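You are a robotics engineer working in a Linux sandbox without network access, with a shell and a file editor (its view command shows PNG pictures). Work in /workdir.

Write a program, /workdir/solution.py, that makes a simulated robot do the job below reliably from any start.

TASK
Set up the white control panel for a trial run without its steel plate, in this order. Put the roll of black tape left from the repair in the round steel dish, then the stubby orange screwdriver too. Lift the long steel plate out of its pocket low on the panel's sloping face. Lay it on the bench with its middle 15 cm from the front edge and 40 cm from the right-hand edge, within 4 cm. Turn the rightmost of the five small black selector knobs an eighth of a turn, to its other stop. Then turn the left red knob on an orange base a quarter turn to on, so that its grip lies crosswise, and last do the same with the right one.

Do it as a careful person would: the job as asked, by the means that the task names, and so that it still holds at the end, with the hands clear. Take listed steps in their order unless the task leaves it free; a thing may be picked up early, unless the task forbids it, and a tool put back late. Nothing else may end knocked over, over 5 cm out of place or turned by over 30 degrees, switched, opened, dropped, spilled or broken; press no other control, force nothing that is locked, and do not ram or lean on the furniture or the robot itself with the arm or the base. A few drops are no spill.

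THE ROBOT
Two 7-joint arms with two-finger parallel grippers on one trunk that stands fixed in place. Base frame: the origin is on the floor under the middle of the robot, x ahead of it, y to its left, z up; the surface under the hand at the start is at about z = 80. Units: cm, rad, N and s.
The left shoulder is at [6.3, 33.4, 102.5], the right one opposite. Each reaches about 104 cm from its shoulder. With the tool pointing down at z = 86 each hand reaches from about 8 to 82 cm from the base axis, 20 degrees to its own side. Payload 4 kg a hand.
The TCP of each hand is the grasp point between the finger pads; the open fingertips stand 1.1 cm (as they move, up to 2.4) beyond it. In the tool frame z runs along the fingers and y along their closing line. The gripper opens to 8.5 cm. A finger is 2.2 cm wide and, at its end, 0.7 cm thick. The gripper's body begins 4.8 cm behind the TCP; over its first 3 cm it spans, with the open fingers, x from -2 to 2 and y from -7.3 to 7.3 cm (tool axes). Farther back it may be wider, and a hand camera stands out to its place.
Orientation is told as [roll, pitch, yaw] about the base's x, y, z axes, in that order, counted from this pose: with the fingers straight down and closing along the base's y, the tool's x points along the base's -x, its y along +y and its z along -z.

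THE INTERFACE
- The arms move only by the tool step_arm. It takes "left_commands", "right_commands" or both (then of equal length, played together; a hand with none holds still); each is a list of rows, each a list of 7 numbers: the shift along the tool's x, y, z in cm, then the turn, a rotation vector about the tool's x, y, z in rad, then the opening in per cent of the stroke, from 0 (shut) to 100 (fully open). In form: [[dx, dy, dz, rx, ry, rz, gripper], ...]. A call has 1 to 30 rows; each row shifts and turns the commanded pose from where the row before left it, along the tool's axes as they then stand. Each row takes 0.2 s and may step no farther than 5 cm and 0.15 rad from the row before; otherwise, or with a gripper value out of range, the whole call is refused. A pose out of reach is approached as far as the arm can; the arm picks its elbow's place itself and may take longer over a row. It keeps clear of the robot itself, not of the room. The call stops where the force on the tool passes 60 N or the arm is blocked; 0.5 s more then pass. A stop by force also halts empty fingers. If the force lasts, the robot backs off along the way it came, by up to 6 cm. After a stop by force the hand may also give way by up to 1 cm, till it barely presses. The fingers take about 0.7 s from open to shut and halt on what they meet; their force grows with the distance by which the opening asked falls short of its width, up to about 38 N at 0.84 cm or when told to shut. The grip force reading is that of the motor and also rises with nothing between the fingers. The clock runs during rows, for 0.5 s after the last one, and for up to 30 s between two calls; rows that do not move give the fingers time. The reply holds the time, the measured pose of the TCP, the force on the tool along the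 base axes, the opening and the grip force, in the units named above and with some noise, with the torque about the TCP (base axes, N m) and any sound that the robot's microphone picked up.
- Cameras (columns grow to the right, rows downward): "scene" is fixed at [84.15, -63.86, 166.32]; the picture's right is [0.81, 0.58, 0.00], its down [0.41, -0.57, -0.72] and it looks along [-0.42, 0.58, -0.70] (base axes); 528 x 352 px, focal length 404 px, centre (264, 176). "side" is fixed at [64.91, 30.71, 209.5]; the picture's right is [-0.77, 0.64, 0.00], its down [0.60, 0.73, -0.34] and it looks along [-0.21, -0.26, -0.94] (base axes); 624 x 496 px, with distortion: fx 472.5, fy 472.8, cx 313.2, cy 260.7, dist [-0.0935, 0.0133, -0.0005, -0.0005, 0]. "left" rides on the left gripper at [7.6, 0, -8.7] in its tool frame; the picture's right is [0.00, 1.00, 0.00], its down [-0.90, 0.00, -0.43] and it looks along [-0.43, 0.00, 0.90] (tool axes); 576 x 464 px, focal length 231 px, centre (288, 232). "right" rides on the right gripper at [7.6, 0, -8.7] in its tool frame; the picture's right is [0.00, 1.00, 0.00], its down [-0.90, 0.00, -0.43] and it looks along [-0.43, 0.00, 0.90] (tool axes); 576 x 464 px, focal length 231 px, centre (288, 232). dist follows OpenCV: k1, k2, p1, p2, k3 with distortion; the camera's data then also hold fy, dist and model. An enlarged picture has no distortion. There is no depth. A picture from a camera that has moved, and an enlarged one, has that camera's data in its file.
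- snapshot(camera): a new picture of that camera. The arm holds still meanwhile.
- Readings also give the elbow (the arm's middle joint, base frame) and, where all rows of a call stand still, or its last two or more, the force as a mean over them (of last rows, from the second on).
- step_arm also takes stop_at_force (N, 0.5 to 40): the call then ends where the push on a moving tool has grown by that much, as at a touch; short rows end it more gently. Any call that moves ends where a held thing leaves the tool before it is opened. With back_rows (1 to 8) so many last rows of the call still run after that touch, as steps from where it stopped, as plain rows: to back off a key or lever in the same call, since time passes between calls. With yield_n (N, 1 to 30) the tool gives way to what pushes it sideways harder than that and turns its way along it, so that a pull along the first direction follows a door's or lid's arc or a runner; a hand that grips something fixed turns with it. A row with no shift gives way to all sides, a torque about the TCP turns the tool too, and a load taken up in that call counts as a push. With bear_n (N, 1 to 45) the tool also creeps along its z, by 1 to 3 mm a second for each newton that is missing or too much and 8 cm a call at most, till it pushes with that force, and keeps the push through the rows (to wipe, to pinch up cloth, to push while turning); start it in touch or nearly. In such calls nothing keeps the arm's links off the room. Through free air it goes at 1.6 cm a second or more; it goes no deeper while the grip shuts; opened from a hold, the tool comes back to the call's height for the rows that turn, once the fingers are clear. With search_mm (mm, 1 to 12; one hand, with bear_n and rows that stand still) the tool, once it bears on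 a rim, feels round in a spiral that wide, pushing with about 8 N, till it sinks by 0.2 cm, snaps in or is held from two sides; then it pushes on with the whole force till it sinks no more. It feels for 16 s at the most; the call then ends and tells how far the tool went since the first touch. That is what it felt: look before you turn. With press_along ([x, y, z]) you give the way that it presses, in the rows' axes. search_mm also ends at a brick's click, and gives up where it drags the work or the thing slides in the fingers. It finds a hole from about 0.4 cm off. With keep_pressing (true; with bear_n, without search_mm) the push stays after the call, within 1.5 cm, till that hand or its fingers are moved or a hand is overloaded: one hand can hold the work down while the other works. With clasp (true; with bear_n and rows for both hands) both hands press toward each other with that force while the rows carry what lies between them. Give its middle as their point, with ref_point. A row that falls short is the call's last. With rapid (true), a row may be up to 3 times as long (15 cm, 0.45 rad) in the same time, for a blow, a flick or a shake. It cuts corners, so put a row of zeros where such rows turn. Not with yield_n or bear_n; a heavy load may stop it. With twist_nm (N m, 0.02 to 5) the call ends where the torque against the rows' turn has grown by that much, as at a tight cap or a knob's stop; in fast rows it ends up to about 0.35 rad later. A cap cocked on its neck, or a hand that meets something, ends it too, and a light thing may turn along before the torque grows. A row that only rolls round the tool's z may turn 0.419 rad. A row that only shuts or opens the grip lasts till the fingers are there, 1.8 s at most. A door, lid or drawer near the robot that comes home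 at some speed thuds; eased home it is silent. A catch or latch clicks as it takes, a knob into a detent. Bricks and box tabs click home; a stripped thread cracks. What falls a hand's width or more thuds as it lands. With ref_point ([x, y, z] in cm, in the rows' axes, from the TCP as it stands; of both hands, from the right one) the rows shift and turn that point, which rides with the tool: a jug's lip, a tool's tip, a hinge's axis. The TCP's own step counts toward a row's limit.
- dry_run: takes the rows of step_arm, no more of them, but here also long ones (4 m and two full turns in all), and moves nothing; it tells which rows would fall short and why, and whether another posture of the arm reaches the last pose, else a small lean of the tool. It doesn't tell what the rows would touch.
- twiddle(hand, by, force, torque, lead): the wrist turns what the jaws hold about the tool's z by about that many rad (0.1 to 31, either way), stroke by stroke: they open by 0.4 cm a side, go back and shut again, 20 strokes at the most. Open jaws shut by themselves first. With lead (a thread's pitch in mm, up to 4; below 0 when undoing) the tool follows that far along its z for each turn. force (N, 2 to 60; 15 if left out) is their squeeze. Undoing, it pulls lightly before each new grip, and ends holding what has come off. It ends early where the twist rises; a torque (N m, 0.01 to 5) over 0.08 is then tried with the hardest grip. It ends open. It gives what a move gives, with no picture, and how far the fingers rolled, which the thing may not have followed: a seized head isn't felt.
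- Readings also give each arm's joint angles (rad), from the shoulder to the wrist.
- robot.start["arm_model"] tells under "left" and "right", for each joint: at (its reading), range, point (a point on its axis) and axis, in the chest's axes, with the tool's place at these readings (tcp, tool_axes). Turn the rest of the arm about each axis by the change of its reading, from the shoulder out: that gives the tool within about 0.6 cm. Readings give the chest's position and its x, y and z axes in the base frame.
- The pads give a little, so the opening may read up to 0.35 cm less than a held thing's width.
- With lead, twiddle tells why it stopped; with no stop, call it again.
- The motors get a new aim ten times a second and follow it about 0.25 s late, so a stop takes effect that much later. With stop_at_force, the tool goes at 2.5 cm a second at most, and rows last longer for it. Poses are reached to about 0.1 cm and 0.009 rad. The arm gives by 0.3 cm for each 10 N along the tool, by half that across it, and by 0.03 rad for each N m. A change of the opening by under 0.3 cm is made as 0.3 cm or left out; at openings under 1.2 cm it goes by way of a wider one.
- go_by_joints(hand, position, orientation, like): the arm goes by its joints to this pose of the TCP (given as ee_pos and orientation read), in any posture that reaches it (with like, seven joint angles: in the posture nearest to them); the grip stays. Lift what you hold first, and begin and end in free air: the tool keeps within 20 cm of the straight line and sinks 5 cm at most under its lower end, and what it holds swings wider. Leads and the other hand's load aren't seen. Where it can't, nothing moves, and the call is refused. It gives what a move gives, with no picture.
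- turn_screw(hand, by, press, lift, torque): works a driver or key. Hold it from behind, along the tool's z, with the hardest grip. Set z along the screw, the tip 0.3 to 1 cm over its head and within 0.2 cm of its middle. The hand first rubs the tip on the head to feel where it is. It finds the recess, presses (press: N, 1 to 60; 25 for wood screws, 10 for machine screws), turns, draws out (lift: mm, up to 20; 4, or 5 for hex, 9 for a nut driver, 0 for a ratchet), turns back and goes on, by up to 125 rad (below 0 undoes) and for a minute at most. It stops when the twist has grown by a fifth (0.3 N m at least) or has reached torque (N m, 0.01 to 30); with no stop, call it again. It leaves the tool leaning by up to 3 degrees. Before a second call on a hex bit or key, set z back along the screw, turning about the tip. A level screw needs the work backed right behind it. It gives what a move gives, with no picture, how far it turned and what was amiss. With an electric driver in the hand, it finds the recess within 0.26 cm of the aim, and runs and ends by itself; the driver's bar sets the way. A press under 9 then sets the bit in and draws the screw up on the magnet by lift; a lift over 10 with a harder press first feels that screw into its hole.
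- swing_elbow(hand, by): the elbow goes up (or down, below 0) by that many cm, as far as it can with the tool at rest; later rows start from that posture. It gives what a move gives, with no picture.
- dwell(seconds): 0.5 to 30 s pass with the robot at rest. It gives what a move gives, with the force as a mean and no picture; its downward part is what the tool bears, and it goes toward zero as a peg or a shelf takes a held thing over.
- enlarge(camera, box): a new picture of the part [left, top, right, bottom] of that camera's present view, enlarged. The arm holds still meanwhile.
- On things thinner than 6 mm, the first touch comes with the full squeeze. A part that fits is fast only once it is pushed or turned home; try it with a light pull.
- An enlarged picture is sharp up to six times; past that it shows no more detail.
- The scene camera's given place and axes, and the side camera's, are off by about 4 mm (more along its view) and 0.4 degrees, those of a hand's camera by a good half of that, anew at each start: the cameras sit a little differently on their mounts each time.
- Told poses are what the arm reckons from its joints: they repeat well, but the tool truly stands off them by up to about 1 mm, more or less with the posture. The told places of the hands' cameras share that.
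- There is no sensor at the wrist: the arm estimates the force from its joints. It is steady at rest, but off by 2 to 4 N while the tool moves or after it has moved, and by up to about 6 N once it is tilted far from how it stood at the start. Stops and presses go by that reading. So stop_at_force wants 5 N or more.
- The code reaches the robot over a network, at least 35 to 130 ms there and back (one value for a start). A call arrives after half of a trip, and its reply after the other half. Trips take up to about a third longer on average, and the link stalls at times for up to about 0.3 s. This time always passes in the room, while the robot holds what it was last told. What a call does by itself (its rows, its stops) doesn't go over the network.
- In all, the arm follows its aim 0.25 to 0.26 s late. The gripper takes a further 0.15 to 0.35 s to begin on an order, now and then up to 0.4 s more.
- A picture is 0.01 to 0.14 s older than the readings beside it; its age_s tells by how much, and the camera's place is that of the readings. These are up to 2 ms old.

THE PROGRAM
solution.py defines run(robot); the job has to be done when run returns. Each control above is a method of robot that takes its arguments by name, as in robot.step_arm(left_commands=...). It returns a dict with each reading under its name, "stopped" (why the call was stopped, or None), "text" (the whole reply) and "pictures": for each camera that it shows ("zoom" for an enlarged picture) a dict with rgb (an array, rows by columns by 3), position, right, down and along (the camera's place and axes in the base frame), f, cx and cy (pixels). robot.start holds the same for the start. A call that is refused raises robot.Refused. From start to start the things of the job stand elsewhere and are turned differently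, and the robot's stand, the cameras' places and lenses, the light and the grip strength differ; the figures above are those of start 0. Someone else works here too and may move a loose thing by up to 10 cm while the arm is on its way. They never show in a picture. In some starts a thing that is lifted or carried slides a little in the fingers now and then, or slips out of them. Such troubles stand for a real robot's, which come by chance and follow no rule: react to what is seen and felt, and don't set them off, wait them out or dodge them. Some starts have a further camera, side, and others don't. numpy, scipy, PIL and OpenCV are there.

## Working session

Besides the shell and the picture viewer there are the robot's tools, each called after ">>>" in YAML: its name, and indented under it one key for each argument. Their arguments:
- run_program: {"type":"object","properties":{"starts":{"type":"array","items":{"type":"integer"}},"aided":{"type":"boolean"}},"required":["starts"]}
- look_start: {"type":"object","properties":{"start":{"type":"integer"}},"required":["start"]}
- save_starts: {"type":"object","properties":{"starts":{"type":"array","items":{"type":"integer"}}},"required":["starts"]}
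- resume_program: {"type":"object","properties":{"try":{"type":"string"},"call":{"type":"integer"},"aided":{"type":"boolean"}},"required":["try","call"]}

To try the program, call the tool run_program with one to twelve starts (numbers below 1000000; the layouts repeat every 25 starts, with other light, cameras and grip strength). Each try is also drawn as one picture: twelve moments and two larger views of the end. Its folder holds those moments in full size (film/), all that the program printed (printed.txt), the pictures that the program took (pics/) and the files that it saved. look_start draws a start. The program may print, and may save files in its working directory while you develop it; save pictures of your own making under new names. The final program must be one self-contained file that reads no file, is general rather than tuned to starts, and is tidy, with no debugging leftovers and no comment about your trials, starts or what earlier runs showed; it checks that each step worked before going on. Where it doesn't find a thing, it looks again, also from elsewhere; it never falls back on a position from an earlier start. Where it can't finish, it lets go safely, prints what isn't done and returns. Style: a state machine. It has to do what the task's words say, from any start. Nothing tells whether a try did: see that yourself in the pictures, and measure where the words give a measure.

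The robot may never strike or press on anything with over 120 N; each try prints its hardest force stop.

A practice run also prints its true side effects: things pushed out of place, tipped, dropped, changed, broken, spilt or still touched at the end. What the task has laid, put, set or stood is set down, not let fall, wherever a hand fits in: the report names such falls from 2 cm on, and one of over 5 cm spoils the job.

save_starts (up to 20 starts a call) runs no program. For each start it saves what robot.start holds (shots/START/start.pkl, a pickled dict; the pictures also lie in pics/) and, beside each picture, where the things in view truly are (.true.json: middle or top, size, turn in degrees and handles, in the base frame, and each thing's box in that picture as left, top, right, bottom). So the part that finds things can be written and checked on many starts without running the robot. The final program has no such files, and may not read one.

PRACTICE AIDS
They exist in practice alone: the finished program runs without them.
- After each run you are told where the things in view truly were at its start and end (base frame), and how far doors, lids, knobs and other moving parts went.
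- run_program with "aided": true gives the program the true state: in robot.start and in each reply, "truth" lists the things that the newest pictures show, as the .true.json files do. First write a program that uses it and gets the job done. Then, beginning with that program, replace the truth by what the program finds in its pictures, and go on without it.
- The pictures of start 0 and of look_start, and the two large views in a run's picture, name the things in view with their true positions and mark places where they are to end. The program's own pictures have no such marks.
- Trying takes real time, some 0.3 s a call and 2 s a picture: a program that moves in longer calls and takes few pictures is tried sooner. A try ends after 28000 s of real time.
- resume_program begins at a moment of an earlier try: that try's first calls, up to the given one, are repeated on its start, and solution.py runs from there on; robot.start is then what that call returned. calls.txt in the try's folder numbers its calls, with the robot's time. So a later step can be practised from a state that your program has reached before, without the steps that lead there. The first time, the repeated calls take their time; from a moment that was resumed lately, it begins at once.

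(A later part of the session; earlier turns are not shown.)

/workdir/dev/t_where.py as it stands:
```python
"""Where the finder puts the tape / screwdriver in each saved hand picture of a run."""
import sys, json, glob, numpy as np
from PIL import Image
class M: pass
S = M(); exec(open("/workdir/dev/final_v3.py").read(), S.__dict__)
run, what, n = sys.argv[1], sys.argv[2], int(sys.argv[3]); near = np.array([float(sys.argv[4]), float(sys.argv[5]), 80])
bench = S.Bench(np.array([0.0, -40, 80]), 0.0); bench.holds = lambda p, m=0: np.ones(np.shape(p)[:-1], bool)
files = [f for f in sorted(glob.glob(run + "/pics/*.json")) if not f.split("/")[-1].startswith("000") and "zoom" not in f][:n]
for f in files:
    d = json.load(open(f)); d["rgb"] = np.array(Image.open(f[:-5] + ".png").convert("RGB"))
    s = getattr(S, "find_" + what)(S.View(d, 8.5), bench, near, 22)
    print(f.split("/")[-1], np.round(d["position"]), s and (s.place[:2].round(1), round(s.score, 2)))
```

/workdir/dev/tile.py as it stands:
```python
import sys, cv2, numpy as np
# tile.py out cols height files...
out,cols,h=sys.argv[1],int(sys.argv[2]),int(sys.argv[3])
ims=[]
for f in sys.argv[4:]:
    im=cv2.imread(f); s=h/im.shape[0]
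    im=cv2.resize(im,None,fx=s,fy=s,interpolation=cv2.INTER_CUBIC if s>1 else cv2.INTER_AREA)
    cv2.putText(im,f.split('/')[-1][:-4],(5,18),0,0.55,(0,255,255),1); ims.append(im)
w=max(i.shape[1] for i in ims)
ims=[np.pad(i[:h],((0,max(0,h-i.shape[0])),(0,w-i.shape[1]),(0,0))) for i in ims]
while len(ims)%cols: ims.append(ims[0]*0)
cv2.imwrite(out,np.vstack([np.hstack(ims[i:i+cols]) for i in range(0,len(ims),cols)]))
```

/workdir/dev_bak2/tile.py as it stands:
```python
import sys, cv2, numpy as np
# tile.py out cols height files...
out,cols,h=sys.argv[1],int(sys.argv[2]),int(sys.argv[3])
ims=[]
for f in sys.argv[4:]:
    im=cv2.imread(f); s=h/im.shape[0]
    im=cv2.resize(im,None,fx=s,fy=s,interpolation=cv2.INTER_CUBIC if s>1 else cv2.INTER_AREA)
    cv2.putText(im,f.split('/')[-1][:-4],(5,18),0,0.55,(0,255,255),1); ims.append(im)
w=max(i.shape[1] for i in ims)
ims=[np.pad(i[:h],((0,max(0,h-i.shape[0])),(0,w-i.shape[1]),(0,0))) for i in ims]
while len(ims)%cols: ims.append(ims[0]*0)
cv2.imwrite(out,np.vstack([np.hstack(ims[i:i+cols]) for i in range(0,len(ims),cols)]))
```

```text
truly, at the end (base frame, cm): insulating tape middle [37.4, -23.9, 82.3], turned 144.0 degrees; steel parts dish middle [36.3, -21.2, 82.1], turned 96.0 degrees; stubby screwdriver middle [35.3, -19.5, 83.0], turned -126.0 degrees; steel armature plate middle [38.8, 5.8, 80.5], turned -91.0 degrees; bench front strip top [37.0, 22.0, 80.0], turned -90.0 degrees; fifth selector knob middle [85.0, -13.2, 105.3], turned to 45.0 degrees (shut 0.0, open 45.0); left isolator knob middle [79.0, -4.3, 100.5], turned to 90.0 degrees (shut 0.0, open 90.0); right isolator knob middle [79.1, -12.6, 100.6], turned to 90.0 degrees (shut 0.0, open 90.0); bolt middle [32.0, 84.0, 80.9], turned -20.0 degrees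; sponge middle [55.0, 75.0, 81.6]; mains lead plug middle [58.3, 65.0, 82.5], turned -90.0 degrees
truly, parts that move: fifth selector knob turns from 0 (shut) to 45 (open) degrees: 0 at the start, -0.1 to 45 on the way, 45 at the end; left isolator knob turns from 0 (shut) to 90 (open) degrees: 0 at the start, 0 to 90 on the way, 90 at the end; right isolator knob turns from 0 (shut) to 90 (open) degrees: 0 at the start, 0 to 90 on the way, 90 at the end; bench socket knob turns from -45 (shut) to 45 (open) degrees: 45 at the start, 45 to 45 on the way, 45 at the end; first selector knob turns from 0 (shut) to 45 (open) degrees: 0 at the start, 0 to 0 on the way, 0 at the end; second selector knob turns from 0 (shut) to 45 (open) degrees: 0 at the start, 0 to 0 on the way, 0 at the end; third selector knob turns from 0 (shut) to 45 (open) degrees: 0 at the start, 0 to 0 on the way, 0 at the end; fourth selector knob turns from 0 (shut) to 45 (open) degrees: 0 at the start, 0 to 0 on the way, 0 at the end
   0.0 s  survey
   0.0 s  find tape
  15.5 s  pick tape
  27.1 s  put tape
  43.5 s  find tape
  46.2 s  find screwdriver
  50.5 s  pick screwdriver
  62.8 s  put screwdriver
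  77.8 s  find screwdriver
  80.1 s  find panel
  94.6 s  find plate
  94.6 s  lift plate
 111.3 s  put plate
 127.2 s  find plate
 129.1 s  turn selector
 148.9 s  turn left knob
 165.5 s  turn right knob
 182.3 s  review
The job is done.

start 31010: the program ran to its end; ended at 203 s after 135 calls; force stops 0; side effects: none; picture: runs/027_start31010/film.png
truly, at the start (base frame, cm): insulating tape middle [20.1, 6.7, 80.9], turned 130.0 degrees; steel parts dish middle [26.4, -31.5, 82.1], turned -69.0 degrees; stubby screwdriver middle [35.0, -4.1, 81.6], turned -148.0 degrees; steel armature plate middle [63.6, -10.1, 92.0], turned -90.0 degrees; bench front strip top [27.0, 17.0, 80.0], turned -90.0 degrees; fifth selector knob middle [75.0, -18.2, 105.3], turned to 0.0 degrees (shut 0.0, open 45.0); left isolator knob middle [69.0, -9.3, 100.6], turned to 0.0 degrees (shut 0.0, open 90.0); right isolator knob middle [69.1, -17.6, 100.6], turned to 0.0 degrees (shut 0.0, open 90.0); second selector knob middle [75.0, 1.9, 105.3], turned to 0.0 degrees (shut 0.0, open 45.0); first selector knob middle [75.0, 8.6, 105.3], turned to 0.0 degrees (shut 0.0, open 45.0); third selector knob middle [75.0, -4.8, 105.3], turned to 0.0 degrees (shut 0.0, open 45.0); third breaker switch middle [80.2, 5.8, 109.5], turned to -0.0 degrees (shut 0.0, open 76.0); fourth breaker switch middle [80.2, 4.0, 109.5], turned to -0.0 degrees (shut 0.0, open 76.0); second breaker switch middle [80.2, 7.6, 109.5], turned to -0.0 degrees (shut 0.0, open 76.0); fifth breaker switch middle [80.2, 2.2, 109.5], turned to -0.0 degrees (shut 0.0, open 76.0); first breaker switch middle [80.2, 9.4, 109.5], turned to -0.0 degrees (shut 0.0, open 76.0)
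truly, at the end (base frame, cm): insulating tape middle [29.1, -32.8, 82.3], turned 141.0 degrees; steel parts dish middle [26.4, -31.5, 82.1], turned -69.0 degrees; stubby screwdriver middle [25.6, -29.9, 83.0], turned 15.0 degrees; steel armature plate middle [28.7, 0.9, 80.5], turned -90.0 degrees; bench front strip top [27.0, 17.0, 80.0], turned -90.0 degrees; fifth selector knob middle [75.0, -18.2, 105.3], turned to 45.0 degrees (shut 0.0, open 45.0); left isolator knob middle [69.0, -9.3, 100.5], turned to 90.0 degrees (shut 0.0, open 90.0); right isolator knob middle [69.1, -17.6, 100.6], turned to 89.9 degrees (shut 0.0, open 90.0); bolt middle [22.0, 79.0, 80.9], turned -20.0 degrees; wing nut middle [30.0, 78.5, 81.0], turned -40.0 degrees; nut middle [36.0, 77.0, 80.4], turned -80.0 degrees; sponge middle [45.0, 70.0, 81.6]; mains lead plug middle [48.3, 60.0, 82.5], turned -90.0 degrees; bench socket knob middle [52.0, 52.5, 83.2], turned to 45.0 degrees (shut -45.0, open 45.0); cartridge fuse middle [51.0, 76.0, 81.1], turned 0.0 degrees; cartridge fuse middle [51.0, 79.2, 81.1], turned 0.0 degrees
truly, parts that move: fifth selector knob turns from 0 (shut) to 45 (open) degrees: 0 at the start, 0 to 45 on the way, 45 at the end; left isolator knob turns from 0 (shut) to 90 (open) degrees: 0 at the start, 0 to 90 on the way, 90 at the end; right isolator knob turns from 0 (shut) to 90 (open) degrees: 0 at the start, 0 to 90 on the way, 89.9 at the end; second selector knob turns from 0 (shut) to 45 (open) degrees: 0 at the start, 0 to 0 on the way, 0 at the end; first selector knob turns from 0 (shut) to 45 (open) degrees: 0 at the start, 0 to 0 on the way, 0 at the end; third selector knob turns from 0 (shut) to 45 (open) degrees: 0 at the start, 0 to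 0 on the way, 0 at the end; third breaker switch turns from 0 (shut) to 76 (open) degrees: -0 at the start, -0 to -0 on the way, -0 at the end; fourth breaker switch turns from 0 (shut) to 76 (open) degrees: -0 at the start, -0 to -0 on the way, -0 at the end
   0.0 s  survey
   7.8 s  find tape
  23.1 s  pick tape
  34.1 s  put tape
  48.0 s  find tape
  50.5 s  find screwdriver
  54.0 s  pick screwdriver
  65.5 s  put screwdriver
  81.4 s  find screwdriver
  83.6 s  find panel
 109.3 s  find plate
 109.3 s  lift plate
 125.0 s  put plate
 140.0 s  find plate
 141.9 s  turn selector
 160.4 s  turn left knob
 176.0 s  turn right knob
 193.7 s  review
The job is done.

start 31123: the program ran to its end; ended at 239 s after 162 calls; force stops 0; side effects: none; picture: runs/027_start31123/film.png
truly, at the start (base frame, cm): insulating tape middle [25.1, 33.7, 80.9], turned 127.0 degrees; steel parts dish middle [27.2, -20.5, 82.1], turned 93.0 degrees; stubby screwdriver middle [31.7, 20.4, 81.6], turned -158.0 degrees; steel armature plate middle [63.6, -5.1, 92.0], turned -90.0 degrees; bench front strip top [27.0, 22.0, 80.0], turned -90.0 degrees; fifth selector knob middle [75.0, -13.2, 105.3], turned to 0.0 degrees (shut 0.0, open 45.0); left isolator knob middle [69.0, -4.3, 100.6], turned to 0.0 degrees (shut 0.0, open 90.0); right isolator knob middle [69.1, -12.6, 100.6], turned to 0.0 degrees (shut 0.0, open 90.0); first selector knob middle [75.0, 13.6, 105.3], turned to 0.0 degrees (shut 0.0, open 45.0); second selector knob middle [75.0, 6.9, 105.3], turned to 0.0 degrees (shut 0.0, open 45.0); third selector knob middle [75.0, 0.2, 105.3], turned to 0.0 degrees (shut 0.0, open 45.0)
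truly, at the end (base frame, cm): insulating tape middle [27.5, -23.5, 82.3], turned 114.0 degrees; steel parts dish middle [27.2, -20.5, 82.1], turned 93.0 degrees; stubby screwdriver middle [26.9, -18.9, 83.0], turned -138.0 degrees; steel armature plate middle [28.7, 6.5, 80.5], turned -90.0 degrees; bench front strip top [27.0, 22.0, 80.0], turned -90.0 degrees; fifth selector knob middle [75.0, -13.2, 105.3], turned to 44.9 degrees (shut 0.0, open 45.0); left isolator knob middle [69.0, -4.3, 100.5], turned to 90.0 degrees (shut 0.0, open 90.0); right isolator knob middle [69.1, -12.6, 100.6], turned to 90.0 degrees (shut 0.0, open 90.0); wing nut middle [30.0, 83.5, 81.0], turned -40.0 degrees; bolt middle [22.0, 84.0, 80.9], turned -20.0 degrees; nut middle [36.0, 82.0, 80.4], turned -80.0 degrees; mains lead plug middle [48.3, 65.0, 82.5], turned -90.0 degrees; sponge middle [45.0, 75.0, 81.6]; bench socket knob middle [52.0, 57.5, 83.2], turned to 45.0 degrees (shut -45.0, open 45.0); cartridge fuse middle [51.0, 81.0, 81.1], turned 0.0 degrees; cartridge fuse middle [51.0, 84.2, 81.1], turned 0.0 degrees
truly, parts that move: fifth selector knob turns from 0 (shut) to 45 (open) degrees: 0 at the start, 0 to 45 on the way, 44.9 at the end; left isolator knob turns from 0 (shut) to 90 (open) degrees: 0 at the start, 0 to 90 on the way, 90 at the end; right isolator knob turns from 0 (shut) to 90 (open) degrees: 0 at the start, 0 to 90 on the way, 90 at the end; first selector knob turns from 0 (shut) to 45 (open) degrees: 0 at the start, 0 to 0 on the way, 0 at the end; second selector knob turns from 0 (shut) to 45 (open) degrees: 0 at the start, 0 to 0 on the way, 0 at the end; third selector knob turns from 0 (shut) to 45 (open) degrees: 0 at the start, 0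 to 0 on the way, 0 at the end; bench socket knob turns from -45 (shut) to 45 (open) degrees: 45 at the start, 45 to 45 on the way, 45 at the end; fourth selector knob turns from 0 (shut) to 45 (open) degrees: 0 at the start, 0 to 0 on the way, 0 at the end
   0.0 s  survey
   0.0 s  find tape
  16.0 s  pick tape
  27.1 s  put tape
  44.9 s  find tape
  47.1 s  find screwdriver
  55.5 s  pick screwdriver
          setback: the left hand has lost what it held
  71.1 s  find screwdriver
  72.8 s  pick screwdriver
  82.4 s  put screwdriver
          setback: the left hand has lost what it held
  90.2 s  find screwdriver
  91.9 s  pick screwdriver
 102.2 s  put screwdriver
 115.6 s  find screwdriver
 117.8 s  find panel
 143.4 s  find plate
 143.4 s  lift plate
 159.5 s  put plate
 175.8 s  find plate
 177.6 s  turn selector
 197.2 s  turn left knob
 213.5 s  turn right knob
 230.6 s  review
The job is done.
```

```bash
cd /workdir && python3 dev/t_where.py runs/027_start30505 dish 12 25 -19; head -32 runs/027_start30505/calls.txt | tr '\n' ';'; python3 dev/tile.py /tmp/b.png 3 330 $(ls runs/027_start30505/film/*.png | sed -n '1,5p;12p')
```

```text
001_right.json [ 29. -28. 129.] (array([ 22.6, -22.1]), 0.67)
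002_left.json [ 28.  11. 129.] (array([ 22.3, -21.6]), 0.6)
008_right.json [ 27. -22. 121.] (array([ 22.4, -22.1]), 0.76)
015_left.json [ 39.  23. 108.] None
018_left.json [ 40.  22. 100.] None
033_left.json [ 32. -10. 108.] (array([ 27.4, -15.5]), 0.73)
037_left.json [ 32. -10. 100.] (array([ 27.1, -15.1]), 0.56)
046_left.json [ 28. -17.  97.] (array([ 27.3, -15.1]), 0.67)
056_left.json [ 28. -15. 108.] (array([ 27.4, -15.3]), 0.87)
059_left.json [ 27.   6. 108.] None
063_left.json [ 21.   6. 100.] None
075_left.json [ 22.   8. 108.] (array([ 27.4, -15. ]), 0.53)
1 0.1 s snapshot;2 0.8 s snapshot;3 1.5 s dry_run;4 6.1 s step_arm;5 6.2 s dry_run;6 7.6 s step_arm;7 7.7 s snapshot;8 14.2 s dry_run;9 17.9 s step_arm;10 18.0 s dry_run;11 21.6 s step_arm;12 21.7 s snapshot;13 22.6 s dry_run;14 23.9 s step_arm;15 23.9 s snapshot;16 25.9 s step_arm;17 28.8 s step_arm;18 30.7 s step_arm;19 32.7 s step_arm;20 33.2 s dry_run;21 37.7 s step_arm;22 39.0 s step_arm;23 40.1 s step_arm;24 42.8 s step_arm;25 42.9 s dry_run;26 44.5 s step_arm;27 44.6 s snapshot;28 46.0 s dry_run;29 48.3 s step_arm;30 48.4 s snapshot;31 50.8 s step_arm;32 53.6 s step_arm;
```

View /tmp/b.png

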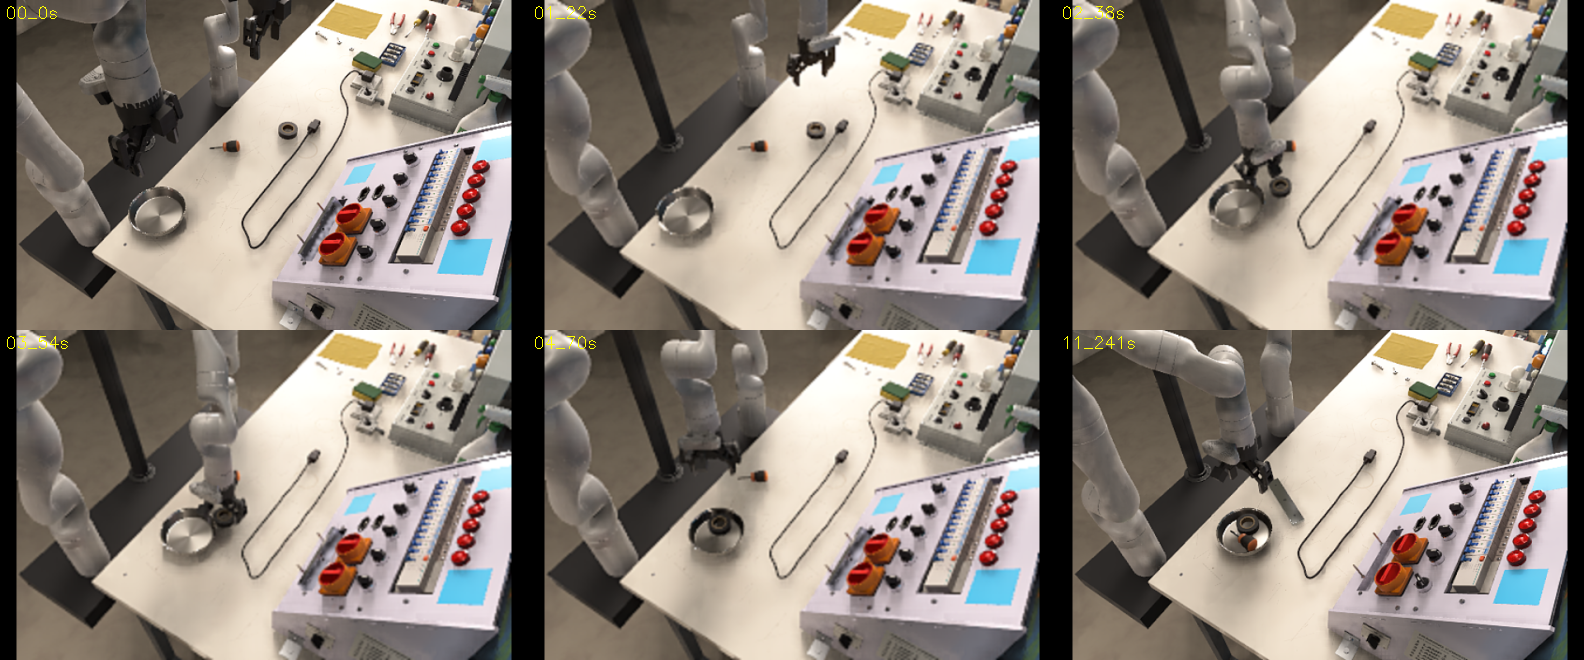

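```bash
cd /workdir && md5sum solution.py runs/027_start31123/solution.py runs/026_start20011/solution.py && cat runs/02[67]_*/printed.txt | grep -E "setback|done" | sed 's/^ *//' | sort | uniq -c; grep -l "lost what" runs/02[67]_*/printed.txt | wc -l
```

```text
308af79cdf17e89fd7299b4884ff9918  solution.py
308af79cdf17e89fd7299b4884ff9918  runs/027_start31123/solution.py
308af79cdf17e89fd7299b4884ff9918  runs/026_start20011/solution.py
     24 The job is done.
      1 setback: the fingers are 0.0 cm apart, not on the tape
      7 setback: the left hand has lost what it held
      2 setback: the right hand has lost what it held
5
```

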